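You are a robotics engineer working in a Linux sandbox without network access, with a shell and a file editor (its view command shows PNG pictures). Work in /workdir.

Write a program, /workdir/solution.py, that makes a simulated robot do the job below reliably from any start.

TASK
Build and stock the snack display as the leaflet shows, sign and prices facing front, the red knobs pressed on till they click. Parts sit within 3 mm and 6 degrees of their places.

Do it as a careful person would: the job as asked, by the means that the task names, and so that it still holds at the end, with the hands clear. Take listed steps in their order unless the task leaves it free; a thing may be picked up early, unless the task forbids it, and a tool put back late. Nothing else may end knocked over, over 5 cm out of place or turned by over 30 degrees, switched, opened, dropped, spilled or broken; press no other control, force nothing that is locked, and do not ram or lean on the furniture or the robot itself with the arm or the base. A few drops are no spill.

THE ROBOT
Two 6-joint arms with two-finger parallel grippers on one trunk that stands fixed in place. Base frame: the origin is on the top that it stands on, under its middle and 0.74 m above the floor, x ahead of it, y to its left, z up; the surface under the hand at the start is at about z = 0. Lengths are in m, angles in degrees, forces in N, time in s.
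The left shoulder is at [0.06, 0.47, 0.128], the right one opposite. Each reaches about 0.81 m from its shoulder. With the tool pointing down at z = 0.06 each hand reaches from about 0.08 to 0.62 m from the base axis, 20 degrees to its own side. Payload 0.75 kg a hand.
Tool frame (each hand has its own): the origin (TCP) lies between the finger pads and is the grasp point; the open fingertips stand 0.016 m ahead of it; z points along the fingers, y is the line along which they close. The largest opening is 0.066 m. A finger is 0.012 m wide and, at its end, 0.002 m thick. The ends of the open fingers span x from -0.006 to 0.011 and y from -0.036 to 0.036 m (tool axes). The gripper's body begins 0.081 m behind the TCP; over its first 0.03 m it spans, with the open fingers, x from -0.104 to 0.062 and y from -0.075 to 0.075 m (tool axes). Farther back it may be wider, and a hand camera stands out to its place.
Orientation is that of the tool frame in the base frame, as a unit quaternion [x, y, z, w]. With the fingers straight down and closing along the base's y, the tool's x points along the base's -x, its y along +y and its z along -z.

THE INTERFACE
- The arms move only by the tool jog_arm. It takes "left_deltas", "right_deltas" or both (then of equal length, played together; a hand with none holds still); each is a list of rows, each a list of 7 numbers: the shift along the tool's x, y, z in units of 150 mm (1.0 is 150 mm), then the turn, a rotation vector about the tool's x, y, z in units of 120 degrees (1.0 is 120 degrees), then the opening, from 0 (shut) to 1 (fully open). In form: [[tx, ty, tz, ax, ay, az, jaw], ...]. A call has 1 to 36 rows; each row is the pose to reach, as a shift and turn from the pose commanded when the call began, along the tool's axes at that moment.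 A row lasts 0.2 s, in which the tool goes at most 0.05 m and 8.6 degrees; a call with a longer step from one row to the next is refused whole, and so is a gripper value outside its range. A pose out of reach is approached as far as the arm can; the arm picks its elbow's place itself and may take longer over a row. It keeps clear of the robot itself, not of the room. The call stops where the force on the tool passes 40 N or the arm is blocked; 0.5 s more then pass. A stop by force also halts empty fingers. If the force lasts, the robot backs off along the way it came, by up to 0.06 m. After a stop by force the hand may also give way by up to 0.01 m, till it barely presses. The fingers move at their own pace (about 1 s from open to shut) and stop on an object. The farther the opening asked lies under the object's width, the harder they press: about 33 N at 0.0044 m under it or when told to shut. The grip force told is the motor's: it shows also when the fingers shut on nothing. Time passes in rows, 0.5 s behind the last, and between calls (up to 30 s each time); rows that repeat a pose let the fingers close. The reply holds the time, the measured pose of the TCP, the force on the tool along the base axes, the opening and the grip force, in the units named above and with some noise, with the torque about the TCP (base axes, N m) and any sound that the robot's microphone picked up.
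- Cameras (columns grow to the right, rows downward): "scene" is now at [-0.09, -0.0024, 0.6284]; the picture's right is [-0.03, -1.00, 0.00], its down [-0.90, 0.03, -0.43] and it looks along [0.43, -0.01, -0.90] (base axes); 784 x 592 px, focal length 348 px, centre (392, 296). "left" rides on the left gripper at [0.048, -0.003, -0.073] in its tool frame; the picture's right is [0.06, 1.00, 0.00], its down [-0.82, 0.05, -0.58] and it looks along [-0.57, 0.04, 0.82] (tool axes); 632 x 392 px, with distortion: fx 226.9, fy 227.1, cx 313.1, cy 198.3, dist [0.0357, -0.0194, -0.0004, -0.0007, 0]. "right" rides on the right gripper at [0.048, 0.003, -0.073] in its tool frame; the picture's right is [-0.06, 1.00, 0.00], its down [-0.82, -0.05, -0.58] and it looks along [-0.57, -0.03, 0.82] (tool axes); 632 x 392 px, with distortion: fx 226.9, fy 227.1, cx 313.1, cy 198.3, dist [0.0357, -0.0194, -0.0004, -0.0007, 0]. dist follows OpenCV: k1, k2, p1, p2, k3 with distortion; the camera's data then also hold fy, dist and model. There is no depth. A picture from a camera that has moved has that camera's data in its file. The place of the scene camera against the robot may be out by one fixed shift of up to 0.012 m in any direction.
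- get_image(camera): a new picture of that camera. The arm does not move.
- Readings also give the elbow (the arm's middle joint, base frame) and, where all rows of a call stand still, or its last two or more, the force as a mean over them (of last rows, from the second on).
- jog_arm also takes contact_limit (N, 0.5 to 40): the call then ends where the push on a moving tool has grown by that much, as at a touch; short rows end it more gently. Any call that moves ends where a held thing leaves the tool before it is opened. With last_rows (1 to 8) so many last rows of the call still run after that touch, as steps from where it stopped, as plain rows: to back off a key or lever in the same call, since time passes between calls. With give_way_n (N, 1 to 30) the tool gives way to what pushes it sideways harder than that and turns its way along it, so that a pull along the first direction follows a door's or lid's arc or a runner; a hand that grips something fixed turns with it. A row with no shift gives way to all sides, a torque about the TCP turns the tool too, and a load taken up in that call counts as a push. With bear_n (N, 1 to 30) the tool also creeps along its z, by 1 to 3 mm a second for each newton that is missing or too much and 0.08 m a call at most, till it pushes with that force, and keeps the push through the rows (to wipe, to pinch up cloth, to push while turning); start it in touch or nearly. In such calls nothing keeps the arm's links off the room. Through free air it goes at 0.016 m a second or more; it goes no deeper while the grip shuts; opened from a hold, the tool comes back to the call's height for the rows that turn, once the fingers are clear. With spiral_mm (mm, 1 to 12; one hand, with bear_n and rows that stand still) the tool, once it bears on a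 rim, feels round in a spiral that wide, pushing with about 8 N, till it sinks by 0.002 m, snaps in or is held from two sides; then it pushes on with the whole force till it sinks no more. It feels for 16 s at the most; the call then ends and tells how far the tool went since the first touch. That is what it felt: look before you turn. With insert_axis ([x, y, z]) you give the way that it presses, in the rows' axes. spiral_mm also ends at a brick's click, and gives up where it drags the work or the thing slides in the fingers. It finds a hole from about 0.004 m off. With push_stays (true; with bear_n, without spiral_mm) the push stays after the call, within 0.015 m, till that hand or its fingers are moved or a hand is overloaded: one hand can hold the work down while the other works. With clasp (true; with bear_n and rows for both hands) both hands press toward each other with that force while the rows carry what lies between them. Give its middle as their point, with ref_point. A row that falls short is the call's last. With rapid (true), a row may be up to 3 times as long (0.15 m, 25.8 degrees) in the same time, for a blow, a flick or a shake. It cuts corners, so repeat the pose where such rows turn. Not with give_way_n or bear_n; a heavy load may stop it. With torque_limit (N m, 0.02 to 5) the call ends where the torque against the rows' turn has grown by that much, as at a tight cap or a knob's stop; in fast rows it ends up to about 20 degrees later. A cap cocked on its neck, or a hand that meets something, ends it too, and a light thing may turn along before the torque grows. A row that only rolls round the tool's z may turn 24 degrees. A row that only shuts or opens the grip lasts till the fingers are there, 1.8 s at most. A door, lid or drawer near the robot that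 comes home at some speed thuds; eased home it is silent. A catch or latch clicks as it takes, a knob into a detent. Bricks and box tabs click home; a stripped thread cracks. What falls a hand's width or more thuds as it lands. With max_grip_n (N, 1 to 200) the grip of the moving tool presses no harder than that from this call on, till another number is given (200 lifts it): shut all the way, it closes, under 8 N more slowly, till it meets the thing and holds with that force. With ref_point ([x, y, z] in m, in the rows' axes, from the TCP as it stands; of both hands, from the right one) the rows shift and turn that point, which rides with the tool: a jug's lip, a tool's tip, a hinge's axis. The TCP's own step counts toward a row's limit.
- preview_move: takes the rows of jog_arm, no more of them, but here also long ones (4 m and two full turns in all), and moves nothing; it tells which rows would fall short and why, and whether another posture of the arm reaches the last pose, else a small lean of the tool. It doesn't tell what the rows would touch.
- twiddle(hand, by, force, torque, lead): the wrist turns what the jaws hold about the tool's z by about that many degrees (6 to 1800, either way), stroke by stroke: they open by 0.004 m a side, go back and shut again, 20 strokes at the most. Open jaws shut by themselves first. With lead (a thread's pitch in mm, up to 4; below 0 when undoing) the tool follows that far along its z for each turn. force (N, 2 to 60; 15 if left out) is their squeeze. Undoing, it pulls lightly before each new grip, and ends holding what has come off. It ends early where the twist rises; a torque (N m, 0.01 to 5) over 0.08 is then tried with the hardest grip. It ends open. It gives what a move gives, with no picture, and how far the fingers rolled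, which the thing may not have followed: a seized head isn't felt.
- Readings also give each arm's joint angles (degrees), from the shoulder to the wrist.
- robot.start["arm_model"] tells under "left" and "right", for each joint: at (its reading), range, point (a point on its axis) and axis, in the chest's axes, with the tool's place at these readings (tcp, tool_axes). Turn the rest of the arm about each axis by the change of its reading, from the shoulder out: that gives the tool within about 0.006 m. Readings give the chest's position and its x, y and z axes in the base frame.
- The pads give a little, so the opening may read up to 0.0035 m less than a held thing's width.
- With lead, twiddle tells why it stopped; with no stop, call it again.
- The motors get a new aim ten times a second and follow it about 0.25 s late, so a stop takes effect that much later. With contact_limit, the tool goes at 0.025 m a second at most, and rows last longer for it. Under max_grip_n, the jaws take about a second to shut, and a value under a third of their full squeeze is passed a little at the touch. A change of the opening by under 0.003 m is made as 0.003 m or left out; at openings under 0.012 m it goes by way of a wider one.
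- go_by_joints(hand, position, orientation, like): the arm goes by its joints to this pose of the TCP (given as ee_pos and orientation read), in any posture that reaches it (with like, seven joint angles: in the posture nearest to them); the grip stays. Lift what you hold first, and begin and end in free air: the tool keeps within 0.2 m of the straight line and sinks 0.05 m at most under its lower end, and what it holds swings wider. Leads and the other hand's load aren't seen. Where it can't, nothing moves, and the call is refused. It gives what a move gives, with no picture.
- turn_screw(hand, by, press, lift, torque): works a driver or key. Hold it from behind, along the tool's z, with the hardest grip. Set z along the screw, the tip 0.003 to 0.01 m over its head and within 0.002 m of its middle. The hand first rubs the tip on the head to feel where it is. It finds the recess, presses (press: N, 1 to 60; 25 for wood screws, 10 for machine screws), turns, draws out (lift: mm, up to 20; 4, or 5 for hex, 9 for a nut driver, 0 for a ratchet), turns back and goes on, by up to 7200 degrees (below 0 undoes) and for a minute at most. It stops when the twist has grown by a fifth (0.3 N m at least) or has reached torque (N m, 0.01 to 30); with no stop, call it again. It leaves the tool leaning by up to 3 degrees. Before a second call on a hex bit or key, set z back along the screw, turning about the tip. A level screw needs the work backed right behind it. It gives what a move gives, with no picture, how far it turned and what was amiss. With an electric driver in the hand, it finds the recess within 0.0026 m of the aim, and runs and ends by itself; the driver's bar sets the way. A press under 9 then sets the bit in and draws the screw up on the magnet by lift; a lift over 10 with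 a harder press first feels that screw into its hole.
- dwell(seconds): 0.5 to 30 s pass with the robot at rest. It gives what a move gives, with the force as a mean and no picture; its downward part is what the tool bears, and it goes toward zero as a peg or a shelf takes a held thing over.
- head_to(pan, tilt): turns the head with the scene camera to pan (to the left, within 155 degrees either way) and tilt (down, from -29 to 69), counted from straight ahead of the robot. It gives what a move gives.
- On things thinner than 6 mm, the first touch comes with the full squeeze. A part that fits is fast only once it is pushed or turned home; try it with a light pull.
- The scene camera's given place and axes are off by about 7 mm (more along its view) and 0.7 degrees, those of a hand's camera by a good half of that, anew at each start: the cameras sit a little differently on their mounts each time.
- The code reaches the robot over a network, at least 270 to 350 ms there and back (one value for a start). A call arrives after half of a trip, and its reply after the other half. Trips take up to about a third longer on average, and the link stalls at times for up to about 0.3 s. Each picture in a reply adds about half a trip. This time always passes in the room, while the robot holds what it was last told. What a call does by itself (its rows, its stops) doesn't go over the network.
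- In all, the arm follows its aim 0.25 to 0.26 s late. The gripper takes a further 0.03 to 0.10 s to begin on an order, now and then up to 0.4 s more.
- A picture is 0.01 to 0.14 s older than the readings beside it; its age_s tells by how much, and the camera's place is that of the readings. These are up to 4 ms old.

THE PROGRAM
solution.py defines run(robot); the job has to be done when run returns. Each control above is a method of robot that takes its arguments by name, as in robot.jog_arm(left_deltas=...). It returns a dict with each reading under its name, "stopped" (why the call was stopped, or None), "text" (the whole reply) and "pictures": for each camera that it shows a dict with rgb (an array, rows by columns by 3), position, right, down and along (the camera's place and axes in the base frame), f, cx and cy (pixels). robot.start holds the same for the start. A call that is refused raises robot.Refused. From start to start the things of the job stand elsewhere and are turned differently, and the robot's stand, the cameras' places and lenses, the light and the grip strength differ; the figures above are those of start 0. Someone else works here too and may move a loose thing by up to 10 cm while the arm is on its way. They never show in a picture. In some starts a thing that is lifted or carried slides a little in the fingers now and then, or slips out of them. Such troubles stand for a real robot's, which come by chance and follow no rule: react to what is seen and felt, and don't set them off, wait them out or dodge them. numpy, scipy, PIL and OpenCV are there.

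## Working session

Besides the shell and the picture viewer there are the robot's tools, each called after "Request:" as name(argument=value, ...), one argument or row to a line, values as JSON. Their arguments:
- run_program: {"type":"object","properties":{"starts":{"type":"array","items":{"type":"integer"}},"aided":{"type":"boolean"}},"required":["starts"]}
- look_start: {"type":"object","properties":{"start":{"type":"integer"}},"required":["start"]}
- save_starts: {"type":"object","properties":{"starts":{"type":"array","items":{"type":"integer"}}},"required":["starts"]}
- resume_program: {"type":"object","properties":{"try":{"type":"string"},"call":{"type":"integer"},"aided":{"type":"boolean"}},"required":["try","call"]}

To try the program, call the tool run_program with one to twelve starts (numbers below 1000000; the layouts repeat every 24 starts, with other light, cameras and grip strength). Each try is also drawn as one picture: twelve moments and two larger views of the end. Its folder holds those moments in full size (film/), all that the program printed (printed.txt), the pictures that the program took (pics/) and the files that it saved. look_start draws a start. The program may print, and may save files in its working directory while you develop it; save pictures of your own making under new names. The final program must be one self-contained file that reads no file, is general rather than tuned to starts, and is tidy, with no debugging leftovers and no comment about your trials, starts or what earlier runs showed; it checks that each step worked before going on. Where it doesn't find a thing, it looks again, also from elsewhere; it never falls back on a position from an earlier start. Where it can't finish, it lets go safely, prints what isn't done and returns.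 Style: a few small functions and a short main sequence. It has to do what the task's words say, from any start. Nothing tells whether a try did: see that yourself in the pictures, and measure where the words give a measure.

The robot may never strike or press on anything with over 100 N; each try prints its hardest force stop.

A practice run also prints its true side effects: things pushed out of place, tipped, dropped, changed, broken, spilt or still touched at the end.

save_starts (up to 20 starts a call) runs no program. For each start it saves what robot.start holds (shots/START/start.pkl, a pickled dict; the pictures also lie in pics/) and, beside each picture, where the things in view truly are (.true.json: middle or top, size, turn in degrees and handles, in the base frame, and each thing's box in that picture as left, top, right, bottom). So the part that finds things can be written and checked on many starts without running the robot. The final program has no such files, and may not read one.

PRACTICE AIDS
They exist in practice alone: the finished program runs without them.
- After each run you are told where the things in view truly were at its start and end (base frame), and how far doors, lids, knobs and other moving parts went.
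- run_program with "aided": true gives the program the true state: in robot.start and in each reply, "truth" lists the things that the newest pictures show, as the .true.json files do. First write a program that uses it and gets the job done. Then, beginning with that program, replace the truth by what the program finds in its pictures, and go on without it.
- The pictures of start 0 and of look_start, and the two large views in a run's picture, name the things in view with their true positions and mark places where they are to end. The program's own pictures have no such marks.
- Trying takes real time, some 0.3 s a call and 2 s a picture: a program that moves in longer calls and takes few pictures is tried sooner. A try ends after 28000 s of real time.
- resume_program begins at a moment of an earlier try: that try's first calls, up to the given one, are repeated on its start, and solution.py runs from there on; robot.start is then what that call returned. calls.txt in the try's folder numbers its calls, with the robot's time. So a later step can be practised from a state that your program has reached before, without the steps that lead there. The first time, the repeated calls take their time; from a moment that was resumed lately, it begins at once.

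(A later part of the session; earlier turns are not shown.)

View /workdir/v/a.jpg

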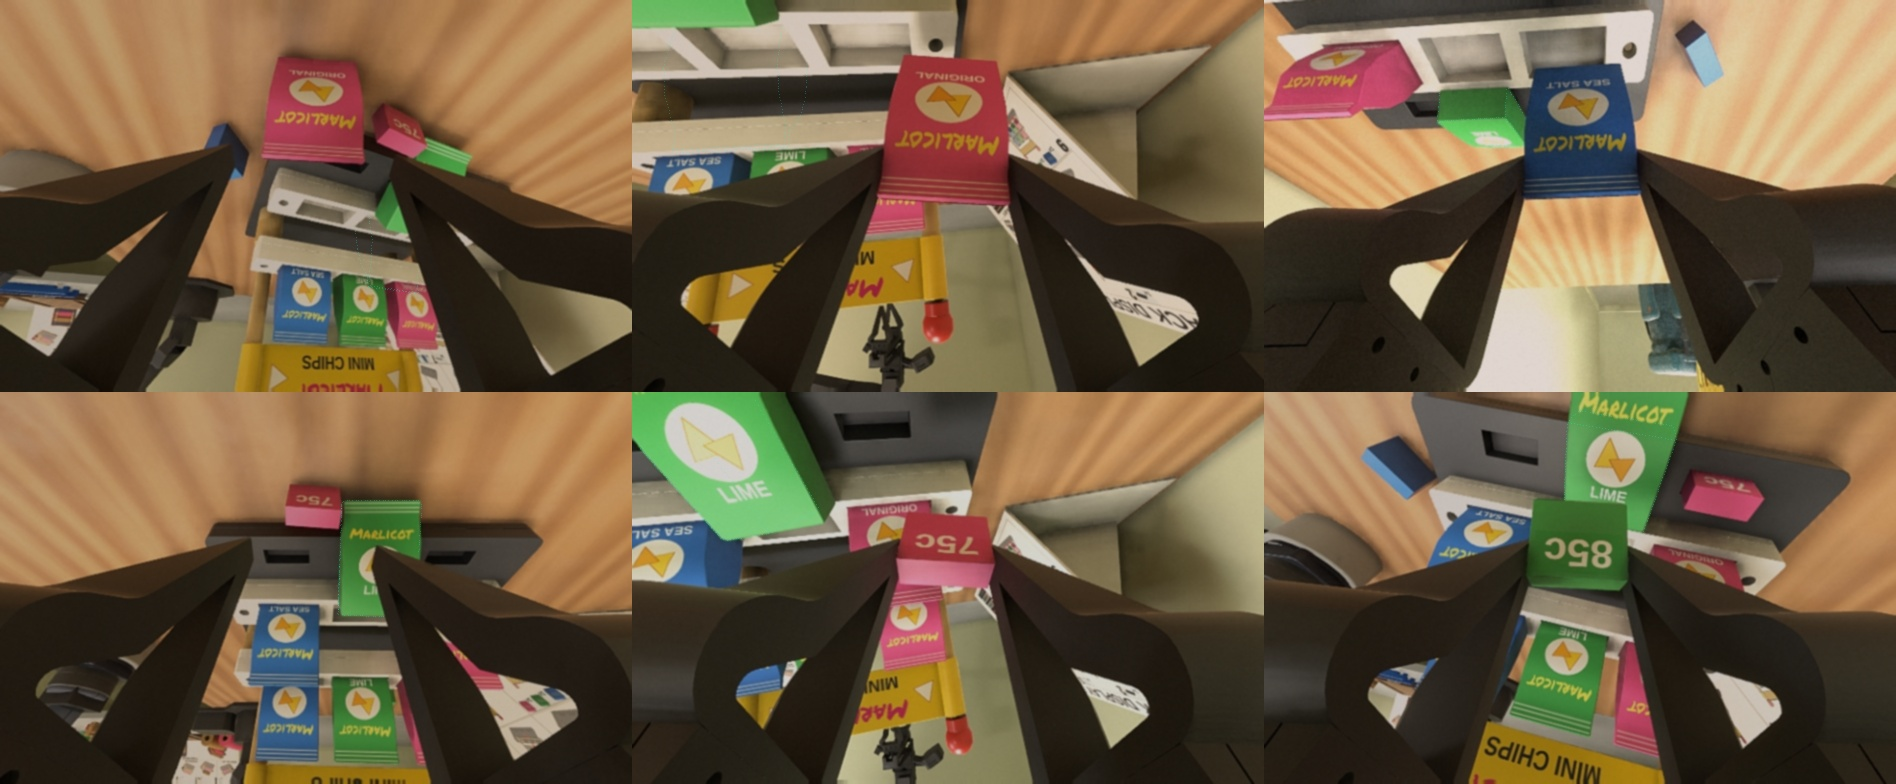

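```bash
cd /workdir && wc -l src/*.py && ls && ls runs 2>/dev/null | tail -5; cat src/h_job.py
```

```text
   142 src/a_geometry.py
   122 src/b_parts.py
   166 src/c_belief.py
   244 src/d_vision.py
   405 src/e_world.py
   438 src/f_plan.py
   192 src/g_arm.py
   542 src/h_job.py
  2251 total
build.sh
dev
exp
leaf.py
pics
runs
shots
solution.py
src
src_019
src_020
src_022
src_027
src_028
start0
v
028_start67
028_start68
028_start69
028_start70
028_start71


# ---------------------------------------------------------------- the job

class Seat:
    """Where a part goes in. Its mouth lies amid one or two points (mm) of the parts that bear it; it sinks by depth from there."""

    def __init__(self, name, kind, bearers, depth, colour=None):
        self.name, self.kind, self.bearers, self.depth, self.colour = name, kind, bearers, depth * MM, colour
        self.part = None

    def points(self):
        return np.array([carry(seat.part.pose(), np.array([point]) * MM)[0] for seat, point in self.bearers])

    def mouth(self, world):
        points, T = self.points(), world.plinth.pose()
        along = T[:3, :3].T @ (points[-1] - points[0])
        T[:3, 3] = points.mean(0)
        return T @ spin(Z, np.arctan2(along[Y], along[X] + 1e-9))

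    def ready(self):
        return not self.part and all(seat.part for seat, _ in self.bearers)

    def takes(self, part):
        return part.kind == self.kind and self.colour in (None, part.colour) and not part.seated

    def home(self, world):
        return self.mouth(world) @ shift(z=-self.depth)

    def fill(self, world, part):
        part.reset(world.plinth, inv(world.plinth.pose()) @ self.home(world), doubt(0.4, 0.4, 0.3, 0.5))
        part.seated, part.missed, self.part = True, 0, part


def leaflet_steps(world):
    """The seats, in the order of the leaflet."""
    plinth, hands = Seat('plinth', 'plinth', [], 0), {'left': -1, 'right': 1}
    plinth.part = world.plinth
    masts = [Seat(f'{name} mast', 'mast', [(plinth, (s * MAST_X, MAST_Y, PLATE))], SOCKET) for name, s in hands.items()]
    header = Seat('header', 'header', [(mast, (0, 0, 208)) for mast in masts], 67)
    knobs = [Seat(f'{name} knob', 'knob', [(mast, (0, 0, 208))], 10) for name, mast in zip(hands, masts)]
    risers = [Seat(f'{name} riser', 'riser', [(plinth, (s * PEG_X, REAR_ROW, 36))], 14) for name, s in hands.items()]
    shelves = {'lower': Seat('lower shelf', 'shelf', [(plinth, (s * PEG_X, FRONT_ROW, 36)) for s in (-1, 1)], 14),
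               'upper': Seat('upper shelf', 'shelf', [(riser, (0, 0, 54)) for riser in risers], 14)}
    bags = [Seat(f'{row} {colour} bag', 'bag', [(shelves[row], (COLUMNS[colour] + s * 26, 0, 24)) for s in (-1, 1)], 16, colour)
            for row in ('upper', 'lower') for colour in ('green', 'pink', 'blue')]
    tags = [Seat(f'{colour} tag', 'tag', [(plinth, (x, TAG_ROW, PLATE))], 12, colour) for colour, x in COLUMNS.items()]
    return masts + [header] + knobs + risers + list(shelves.values()) + bags + tags


DOWN, AWKWARD, CLEAR = -np.eye(3)[Z], 8, 0.5
LOOKOUTS = np.array([(x, y, 0.02) for x in (0.1, 0.3, 0.52) for y in (-0.38, -0.13, 0.13, 0.38)])


def choose(world, seat):
    """The part for a seat, and its next move."""
    moves, trouble = [], Trouble(f'no {seat.kind} is to be seen')
    for part in filter(seat.takes, world.known()):
        try:
            moves.append((part, plan_move(world, part, seat.home(world), seat.depth + 8 * MM)))
        except Trouble as error:
            trouble = error
    if not moves:
        raise trouble
    return min(moves, key=lambda entry: entry[1].cost)


def clear_spot(world, seat):
    """Returns a loose part that stands where the one for a seat would change hands, with a move that gets it out of the way."""
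    bare, same_seat = copy.deepcopy((world, seat))
    for part in bare.loose():
        part.known = part is bare.plinth or same_seat.takes(part)
    move = choose(bare, same_seat)[1]
    if move.spot is None or move.cost > FAR_FETCHED:
        return None
    return move_away(world, neighbours(world, move.spot[:3, 3], list(filter(seat.takes, world.parts))), move.spot[:3, 3])


def next_move(world, seat):
    """Where the parts for a seat are hemmed in, or have no spot to change hands at, another has to be moved first."""
    clearings = [make_room(world, part) for part in filter(seat.takes, world.known())]
    if clearings and all(clearings):
        return clearings[0]
    part, move = choose(world, seat)
    return (move.cost > FAR_FETCHED and clear_spot(world, seat)) or (part, move)


def foresee(world, seats):
    """Builds in thought. Returns a part that the display would be in the way of by its turn, with a move that prevents it."""
    future, seats = copy.deepcopy((world, seats))
    for seat in seats:
        waiting = list(filter(seat.takes, future.known()))
        if not (waiting and seat.ready()):
            continue
        part, cost = waiting[0], np.inf
        with contextlib.suppress(Trouble):
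            part, move = choose(future, seat)
            cost = move.cost
        if cost > AWKWARD:
            with contextlib.suppress(Trouble):
                real = world.parts[future.parts.index(part)]
                early = plan_move(world, real, seat.home(future), seat.depth + 8 * MM, Room.of(future, [part]))
                if early.cost < min(cost - 2, FAR_FETCHED):
                    return real, early
        part.local, part.seated, seat.part = seat.home(future), True, part
    return None


def sits(part, home):
    """A seat holds a part from all sides, so what tells most is whether it has gone down."""
    off, tilt = carry(inv(home), part.middle()[None])[0] - part.shape.middle, step_of(inv(home) @ part.pose())[3:]
    return -8 * MM < off[Z] < 4 * MM and norm(off[:2]) < 5 * MM and norm(tilt[:2 + bool(part.shape.turns)]) < 8 * DEG


class Insertion:
    """Rolls a held part into its seat; where it stands on the rim, lifts it and tries again a little aside, or from another side."""

    def __init__(self, job, arm, seat, turn):
        self.job, self.world, self.arm, self.part, self.seat, self.turn = job, job.world, arm, arm.load, seat, turn
        self.supports = list(dict.fromkeys([self.world.plinth] + [bearer.part for bearer, _ in seat.bearers]))
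        self.aside = np.eye(4)
        self.way = self.entries()[0]

    def entries(self):
        """The ways in for the part as it lies in the fingers now."""
        arm, T = self.arm, self.place(shift(z=-self.seat.depth))
        palm, pads = arm_gaps(Room.of(self.world, [self.part]), arm.side, inverse(arm.side, T), arm.grip.width)
        swung = np.any(abs(step_of(arm.grip.pose @ self.part.local)[3:]) > np.array([20, 20, 9]) * DEG)
        if swung or palm < -MM or pads < -3 * MM or excess(readings(self.world, arm.side, T)) > DEG:
            raise Trouble(f'the {self.part} has shifted in the fingers')
        return best_entries(self.world, arm.side, self.part, arm.grip.width, self.place)

    def place(self, T):
        """The pose of the hand that holds the part at T over the mouth."""
        return self.seat.mouth(self.world) @ self.aside @ T @ self.turn @ inv(self.part.local)

    def where(self):
        return step_of(inv(self.seat.mouth(self.world) @ self.aside) @ self.part.pose() @ inv(self.turn))

    def slant(self):
        """How much higher than its middle one end of a long part is."""
        return abs(self.where()[4]) * norm(np.ptp(self.seat.points(), axis=0)) / 2

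    def height(self):
        """How far the highest point of the part's foot is over the mouth."""
        off, (half_x, half_y) = self.where(), TIPS[self.part.kind][:2]
        return off[Z] + abs(off[3]) * half_y * MM + max(abs(off[4]) * half_x * MM, self.slant())

    def look(self):
        verdicts = self.job.look(self.arm, self.part, *self.supports)
        if {verdicts.get(support) for support in self.supports} - {None} == {False} and self.where()[Z] > 0:
            before = self.seat.points()
            self.job.glance()
            if norm(self.seat.points() - before).max() > 8 * MM:
                raise Trouble(f'the place for the {self.part} is not where it was')

    def come_over(self):
        """Stops nearby, where the load and the fingers hide least of the seat."""
        arm, world, T = self.arm, self.world, self.place(shift(z=10 * MM) @ self.way[0])
        route, best = Route(world, arm.side, arm.grip.width, self.part), (-1, T)
        for offset in [np.zeros(3)] + [np.r_[at, z] * MM for z in (5, 35) for radius in (22, 45) for at in disc(radius, corners=8)]:
            poses = shift(*np.outer([1, 0.6, 0.3], offset).T) @ T
            if within_limits(readings(world, arm.side, poses)).all() and np.all(route.gaps(inverse(arm.side, poses)).T > [15 * MM, 10 * MM, 6 * MM]):
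                sight = np.sqrt(world.sight(arm.side, poses[0], self.supports, self.seat.points())).sum() / (1 + 4 * norm(offset))
                best = max(best, (sight, poses[0]), key=lambda option: option[0])
        arm.travel(best[1])
        self.look()

    def line_up(self, extra=0.0):
        """Comes down to the mouth the way the entry goes on, which takes up the joints' slack."""
        arm, lift = self.arm, shift(z=max(0, 6 * MM + extra - self.where()[Z])) @ self.arm.tool.pose()
        first, second = (self.place(shift(z=extra) @ T) for T in self.way[:2])
        arm.must_follow(arm.line(lift, 5 * MM) + arm.line(first, start=lift) + [arm.tool.reading_for(second)], 0.6, ease=False)
        if not extra:
            self.look()
        return norm(self.where()[:3] - self.way[1, :3, 3]) < 2.2 * MM

    def roll_in(self):
        """Tells whether the part has dipped into the mouth; a soft bag seems to do so a little even on the rim."""
        for k, station in enumerate(self.way[2:], 2):
            if self.arm.step(self.place(station), free=k == 2) or self.where()[Z] > max(station[Z, 3] + 5 * MM, -1.5 * MM):
                break
        self.look()
        return self.height() < (-5.5 if self.part.kind == 'bag' else -3.5) * MM and norm(self.where()[:2]) < 5 * MM and self.slant() < 1.5 * MM

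    def sink(self):
        """Goes down in stages for as long as the part is seen to follow; the last bit it falls by itself."""
        self.aside, depth = np.eye(4), self.seat.depth
        for stage in range(5):
            before = self.height()
            goal = max(before - (12 + 30 * stage) * MM, -depth - MM)
            self.arm.follow(self.arm.line(self.place(shift(z=goal))), 0.7, ease=False, free=False, contact_limit=25)
            self.look()
            stuck = norm(self.where()[3:5]) > 8 * DEG or self.slant() > 4 * MM or (stage and self.height() > before - 1.5 * MM)
            if stuck or self.height() < 4.5 * MM - depth:
                break
        return self.height() < -min(depth / 2, 12 * MM) and norm(self.where()[:2]) < 5 * MM and self.slant() < 4 * MM

    def level(self):
        """A part that is in with one end only is wedged there, and would take its bearer along if it were lifted so."""
        if self.slant() > 1.5 * MM:
            self.arm.follow(self.arm.line(self.place(shift(z=self.height()))), 0.5, free=False)

    def click(self):
        """Presses harder and harder till the click is heard, and eases off."""
        for force in (14, 20, 26, 32):
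            if not self.arm.clicked:
                self.arm.press(force)
        self.arm.press(1, 20)
        if not self.arm.clicked:
            self.look()
        return self.arm.clicked or self.where()[Z] < -9 * MM

    def run(self):
        self.come_over()
        for attempt in range(8):
            ways = self.entries()
            self.way = ways[attempt // 2 % len(ways)]
            self.line_up(8 * MM)
            self.aside = shift(*RANDOM.normal(0, 0.25 * MM * min(attempt, 5), 3) * [1, 1, 0.6])
            any(self.line_up() for _ in range(3))
            hooked = self.roll_in()
            if (hooked or self.arm.clicked) and self.click() if self.part.kind == 'knob' else hooked and self.sink():
                return
            self.level()
        raise Trouble(f'the {self.part} does not go in')


class Job:
    def __init__(self, robot):
        self.robot, start = robot, robot.start
        self.world = World({side: joints_in(start, side) for side in SIDES}, start['pictures'])
        self.arms = {side: Arm(robot, self.world, side) for side in SIDES}
        self.seats, self.upset = leaflet_steps(self.world), False
        self.sign = next(seat for seat in self.seats if seat.kind == 'header')
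        for side in SIDES:
            self.world.align_camera(self.world.picture(side, start['pictures'][side]))

    def snap(self, camera):
        return self.world.picture(camera, self.robot.get_image(camera=camera)['pictures'][camera])

    def look(self, arm, *subjects):
        """Takes a picture from a hand, and tells which of the subjects are where they are thought to be."""
        for part in subjects:
            if part is arm.load:
                part.loosen(SLIP / 64, arm.tool.pose())
            else:
                part.loosen(doubt(0.3, 0.15, 0.15, 0.2) if part.parent else doubt(0.3, 0, 0, 0.2), shift(*part.middle()))
        return self.world.track(self.snap(arm.side), subjects)

    def check(self, arm, part):
        if self.look(arm, part).get(part) is False:
            part.doubted = True
            raise Trouble(f'the {part} is not where it was')

    def glance(self):
        """Checks the loose parts with the scene camera, and finds those that have moved."""
        world, picture = self.world, self.snap('scene')
        for part in world.loose():
            part.loosen(doubt(0.5, 0, 0, 0.3), shift(*part.middle()))
        verdicts = world.track(picture, world.loose())
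        for part in world.parts:
            if not part.parent and not verdicts.get(part) and (part in verdicts or not part.known):
                detect(world, picture, part)
            if part is world.plinth and not world.leaflet:
                world.leaflet, world.wall = find_leaflet(world, picture), find_wall(picture)
        return picture

    def survey(self):
        for arm in self.arms.values():
            arm.park()
        self.glance()

    def views(self, target, count, sides=()):
        """Takes a hand to views of a point, one after the other; the nearer hand goes first."""
        for side in sorted(SIDES, key=lambda side: norm(shoulder(side) - target)):
            for T in viewpoints(self.world, side, target, count, sides):
                arm = self.use(side)
                arm.travel(T)
                yield arm

    def search(self, part):
        """Looks from a hand where a part was seen last, and then all over the table."""
        last = part.middle() * [1, 1, 0.2]
        for target in [last, last] + sorted(LOOKOUTS, key=lambda lookout: norm(lookout - last)):
            for arm in itertools.islice(self.views(target, 1), 1):
                picture = self.snap(arm.side)
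                mark = self.world.track(picture, [part]).get(part) or 0
                mark = detect(self.world, picture, part, max(0.45, mark + 0.03)) or mark
                if mark > CLEAR and norm(part.middle() - arm.tool.pose()[:3, 3]) < 0.26 + self.world.floor():
                    part.doubted, part.searches = False, 0
                    return
        part.known, part.doubted, part.searches = False, True, part.searches + 1
        raise Trouble(f'the {part} is not to be found')

    def read_print(self, part):
        """Either face tells which is the front; only the front tells which way is up."""
        views = self.views(part.middle(), 2, [part.pose()[:3, Y], -part.pose()[:3, Y]])
        while part.print_votes < 1 and (arm := next(views, None)):
            self.check(arm, part)
        if part.print_votes < 0.3:
            part.doubted = True
            raise Trouble(f'the print on the {part} is not to be seen')
        views = self.views(part.middle(), 1, [-part.pose()[:3, Y]])
        while part.maybe_inverted and part.pose()[Z, Y] < 0.5 and (arm := next(views, None)):
            self.check(arm, part)

    def begin(self):
        """Finds all parts, and looks at the plinth from several sides, which tells how the arms' readings are off."""
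        for arm in self.arms.values():
            arm.rise()
        self.robot.head_to(pan=0, tilt=58)
        self.survey()
        if not self.world.plinth.known:
            raise Trouble('the plinth is not to be seen')
        for arm in self.views(self.world.plinth.middle(), 3):
            self.check(arm, self.world.plinth)
        self.find_all()

    def find_all(self):
        """Searches for the parts that are in doubt or unseen, the tallest first."""
        for part in sorted(self.world.parts, key=lambda part: -part.shape.middle[Z]):
            if not part.parent and (part.doubted or not part.known) and part.searches < 2:
                with contextlib.suppress(Trouble):
                    self.search(part)

    def use(self, side):
        """Gets the other arm out of the way of this one."""
        self.arms['left' if side == 'right' else 'right'].park()
        return self.arms[side]

    def grasp(self, arm, part, move):
        def hand(back=0.0):
            return part.pose() @ move.pick_turn @ move.grip.pose @ shift(z=-back)

        before = part.pose()
        part.tried[arm.side, move.grip] += 1
        arm.spread(opening_for(move.grip.width, PICK_PLAY))
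        arm.travel(hand(move.grip.back))
        self.check(arm, part)
        if norm(step_of(inv(before) @ part.pose())[3:]) > 25 * DEG and part.shape.turns:
            raise Trouble(f'the {part} is turned another way')
        if norm(arm.tool.pose()[:3, 3] - hand(move.grip.back)[:3, 3]) > 25 * MM:
            arm.must_follow(arm.line(hand(move.grip.back)))
            self.check(arm, part)
        arm.approach(hand(), hand()[:3, Z] * move.grip.back, 1.8 * MM)
        arm.take(part, move)

    def pick(self, arm, part, move):
        self.grasp(arm, part, move)
        arm.must_follow(arm.line(shift(z=LIFT * (2.2 if part.pose()[Z, 3] > 0.14 else 1)) @ arm.tool.pose()))
        self.look(arm, part)

    def set_down(self, arm, move):
        """Leaves the load at a spot on the table."""
        def over(height):
            return shift(z=height) @ move.spot @ move.put_turn @ inv(part.local)

        part = arm.load
        arm.travel(over(LIFT))
        self.look(arm, part)
        arm.approach(over(3 * MM), DOWN * 15 * MM, 4 * MM, ease=False)
        arm.step(over(-2 * MM), free=False)
        arm.release(PICK_PLAY)
        part.turn(inv(move.put_turn))
        part.loosen(doubt(1.5, 1.5, 3, 2))
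        T = shift(z=-carry(move.spot, part.shape.corners)[:, Z].min()) @ move.spot
        A = adjoint(inv(T) @ shift(*part.middle()))
        part.pin(None, T, A @ doubt(50, 0.2, 0.15, 50) @ A.T)
        arm.back_off()
        self.check(arm, part)

    def shift_part(self, part, move):
        arm = self.use(move.side)
        self.pick(arm, part, move)
        self.set_down(arm, move)
        part.tried[arm.side, move.grip] -= 1

    def insert(self, arm, seat, turn):
        """Brings the load into its seat; one that leaves the fingers right there may have fallen in."""
        part = arm.load
        try:
            Insertion(self, arm, seat, turn).run()
        except Trouble:
            if arm.load or norm(part.pose()[:3, 3] - seat.home(self.world)[:3, 3]) > seat.depth + 15 * MM:
                raise
            part.known, part.doubted = True, False
        self.leave(arm, part, seat)

    def leave(self, arm, part, seat):
        """Lets go of a part in its seat, and checks that it sits there; a knob's click is proof of that."""
        pressed, level = part.kind == 'knob', (seat.home(self.world) @ arm.grip.pose)[Z, 3]
        arm.release(widest_play(self.world, arm.side, part, arm.grip), 8 * MM * pressed)
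        seat.fill(self.world, part)
        arm.back_off(max(0, level + 10 * MM - arm.tool.pose()[Z, 3]) * pressed)
        if not (arm.clicked and pressed):
            self.verify(seat, arm)

    def verify(self, seat, *arms):
        """Looks at a seat, from up to three sides, till its part is plain to see; one that does not sit there counts as loose again."""
        world, part, amiss = self.world, seat.part, []
        for leeway, arm in zip((1, 4, 7), itertools.chain(arms, self.views(part.middle(), 3))):
            part.loosen(doubt(leeway, 6, 2 * leeway, 1 + leeway))
            part.missed = 1
            verdict = self.look(arm, part, world.plinth).get(part)
            if verdict is not None and not (verdict and sits(part, seat.home(world))):
                amiss.append(verdict)
            elif not part.missed:
                break
        if amiss and (part.missed or not sits(part, seat.home(world))):
            part.attach(None)
            part.seated, part.doubted, seat.part = False, not amiss[-1], None
            raise Trouble(f'the {part} does not sit in its place')
        seat.fill(world, part)

    def recheck(self, misses):
        """Goes to see a seated part that pictures have missed so often; one that bears another, or is locked, must be there."""
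        bearers = [bearer for seat in self.seats if seat.part for bearer, _ in seat.bearers]
        for seat in self.seats:
            if seat.part and seat.part.missed >= misses and seat not in bearers and seat.kind not in ('header', 'knob'):
                self.verify(seat)

    def leans(self, picture):
        """Whether the masts have rocked over in their sockets with the header on them; they do not come back by themselves."""
        world, header = self.world, self.sign.part
        header.loosen(np.diag([0, 0, 0, (4 * DEG) ** 2, 0, 0]), world.plinth.pose() @ shift(y=MAST_Y * MM, z=(PLATE - SOCKET) * MM))
        if world.confirm(picture, header) and not sits(header, self.sign.home(world)):
            return True
        self.sign.fill(world, header)
        return False

    def review(self):
        """Glances over the table; a sign that leans is taken by the header and drawn upright."""
        world, header = self.world, self.sign.part
        for _ in range(4):
            picture = self.glance()
            if not (header and self.leans(picture)):
                return
            take = cheapest(ways_to_take(world, Room.of(world, [header]), header))
            arm = self.use(take.side)
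            self.grasp(arm, header, Move(take.cost, take, take))
            with contextlib.suppress(Trouble):
                arm.follow(arm.line(self.sign.home(world) @ inv(header.local), 5 * MM), 0.5, contact_limit=25)
            arm.release(PICK_PLAY)
            self.sign.fill(world, header)
            arm.back_off()
            arm.park()
        raise Trouble('the sign stays leaning')

    def prepare(self):
        """Moves those parts beforehand that the display would be in the way of."""
        for part in self.world.loose():
            if part.kind in PRINTS:
                self.read_print(part)
        for _ in range(8):
            if not (early := foresee(self.world, self.seats)):
                return
            self.shift_part(*early)
            self.glance()

    def install(self, seat):
        """Brings a part to a seat, setting it down to grip it anew as often as that takes."""
        world = self.world
        if not any(map(seat.takes, world.known())):
            self.search(next(filter(seat.takes, world.parts)))
        for part in filter(seat.takes, world.known()):
            if seat.kind != 'knob' and not part.doubted and sits(part, seat.home(world)):
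                seat.fill(world, part)
                return self.verify(seat)
        for _ in range(8):
            if seat.kind in PRINTS:
                self.read_print(next(filter(seat.takes, world.known())))
            part, move = next_move(world, seat)
            if move.spot is None:
                arm = self.use(move.side)
                self.pick(arm, part, move)
                return self.insert(arm, seat, move.put_turn)
            self.shift_part(part, move)
        raise Trouble(f'the {seat.kind} does not get nearer to its place')

    def empty_seats(self):
        return [seat for seat in self.seats if not seat.part]

    def advance(self):
        """Checks what stands, and fills the first empty seat; after the last, checks everything once more."""
        self.review()
        self.recheck(3)
        for seat in self.empty_seats()[:1]:
            self.install(seat)
        if not self.empty_seats():
            self.survey()
            self.recheck(1)

    def recover(self):
        """Empties the hands, and finds out anew where everything is."""
        for arm in self.arms.values():
            arm.settle()
        self.glance()
        self.survey()
        for arm in self.arms.values():
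            if arm.load:
                self.set_down(arm, plan_riddance(self.world, arm.load, arm.present_use()))
        self.find_all()

    def persist(self, step, *arguments, tries=4):
        """Tries a step till it works, and tells whether it did."""
        for _ in range(tries):
            try:
                if self.upset:
                    self.recover()
                    self.upset = False
                step(*arguments)
                return True
            except (Trouble, self.robot.Refused, ValueError, ArithmeticError) as trouble:
                print(f'Trouble: {trouble}')
                self.upset = True
        return False

    def build(self):
        for _ in range(2 * len(self.seats)):
            if self.world.rearranged:
                self.persist(self.prepare)
                self.world.rearranged = False
            if not (self.persist(self.advance, tries=10) and self.empty_seats()):
                return

    def finish(self):
        """Leaves the hands empty and clear, and tells what is not done."""
        if not self.persist(self.survey):
            for arm in self.arms.values():
                with contextlib.suppress(Trouble, self.robot.Refused):
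                    arm.let_down()
        upright = self.persist(self.review)
        missing = [seat.name for seat in self.seats if not seat.part or (seat is self.sign and not upright)]
        print('Not in place: ' + ', '.join(missing) if missing else 'The display is built and stocked.')


def run(robot):
    job = Job(robot)
    if job.persist(job.begin):
        job.build()
    job.finish()
```

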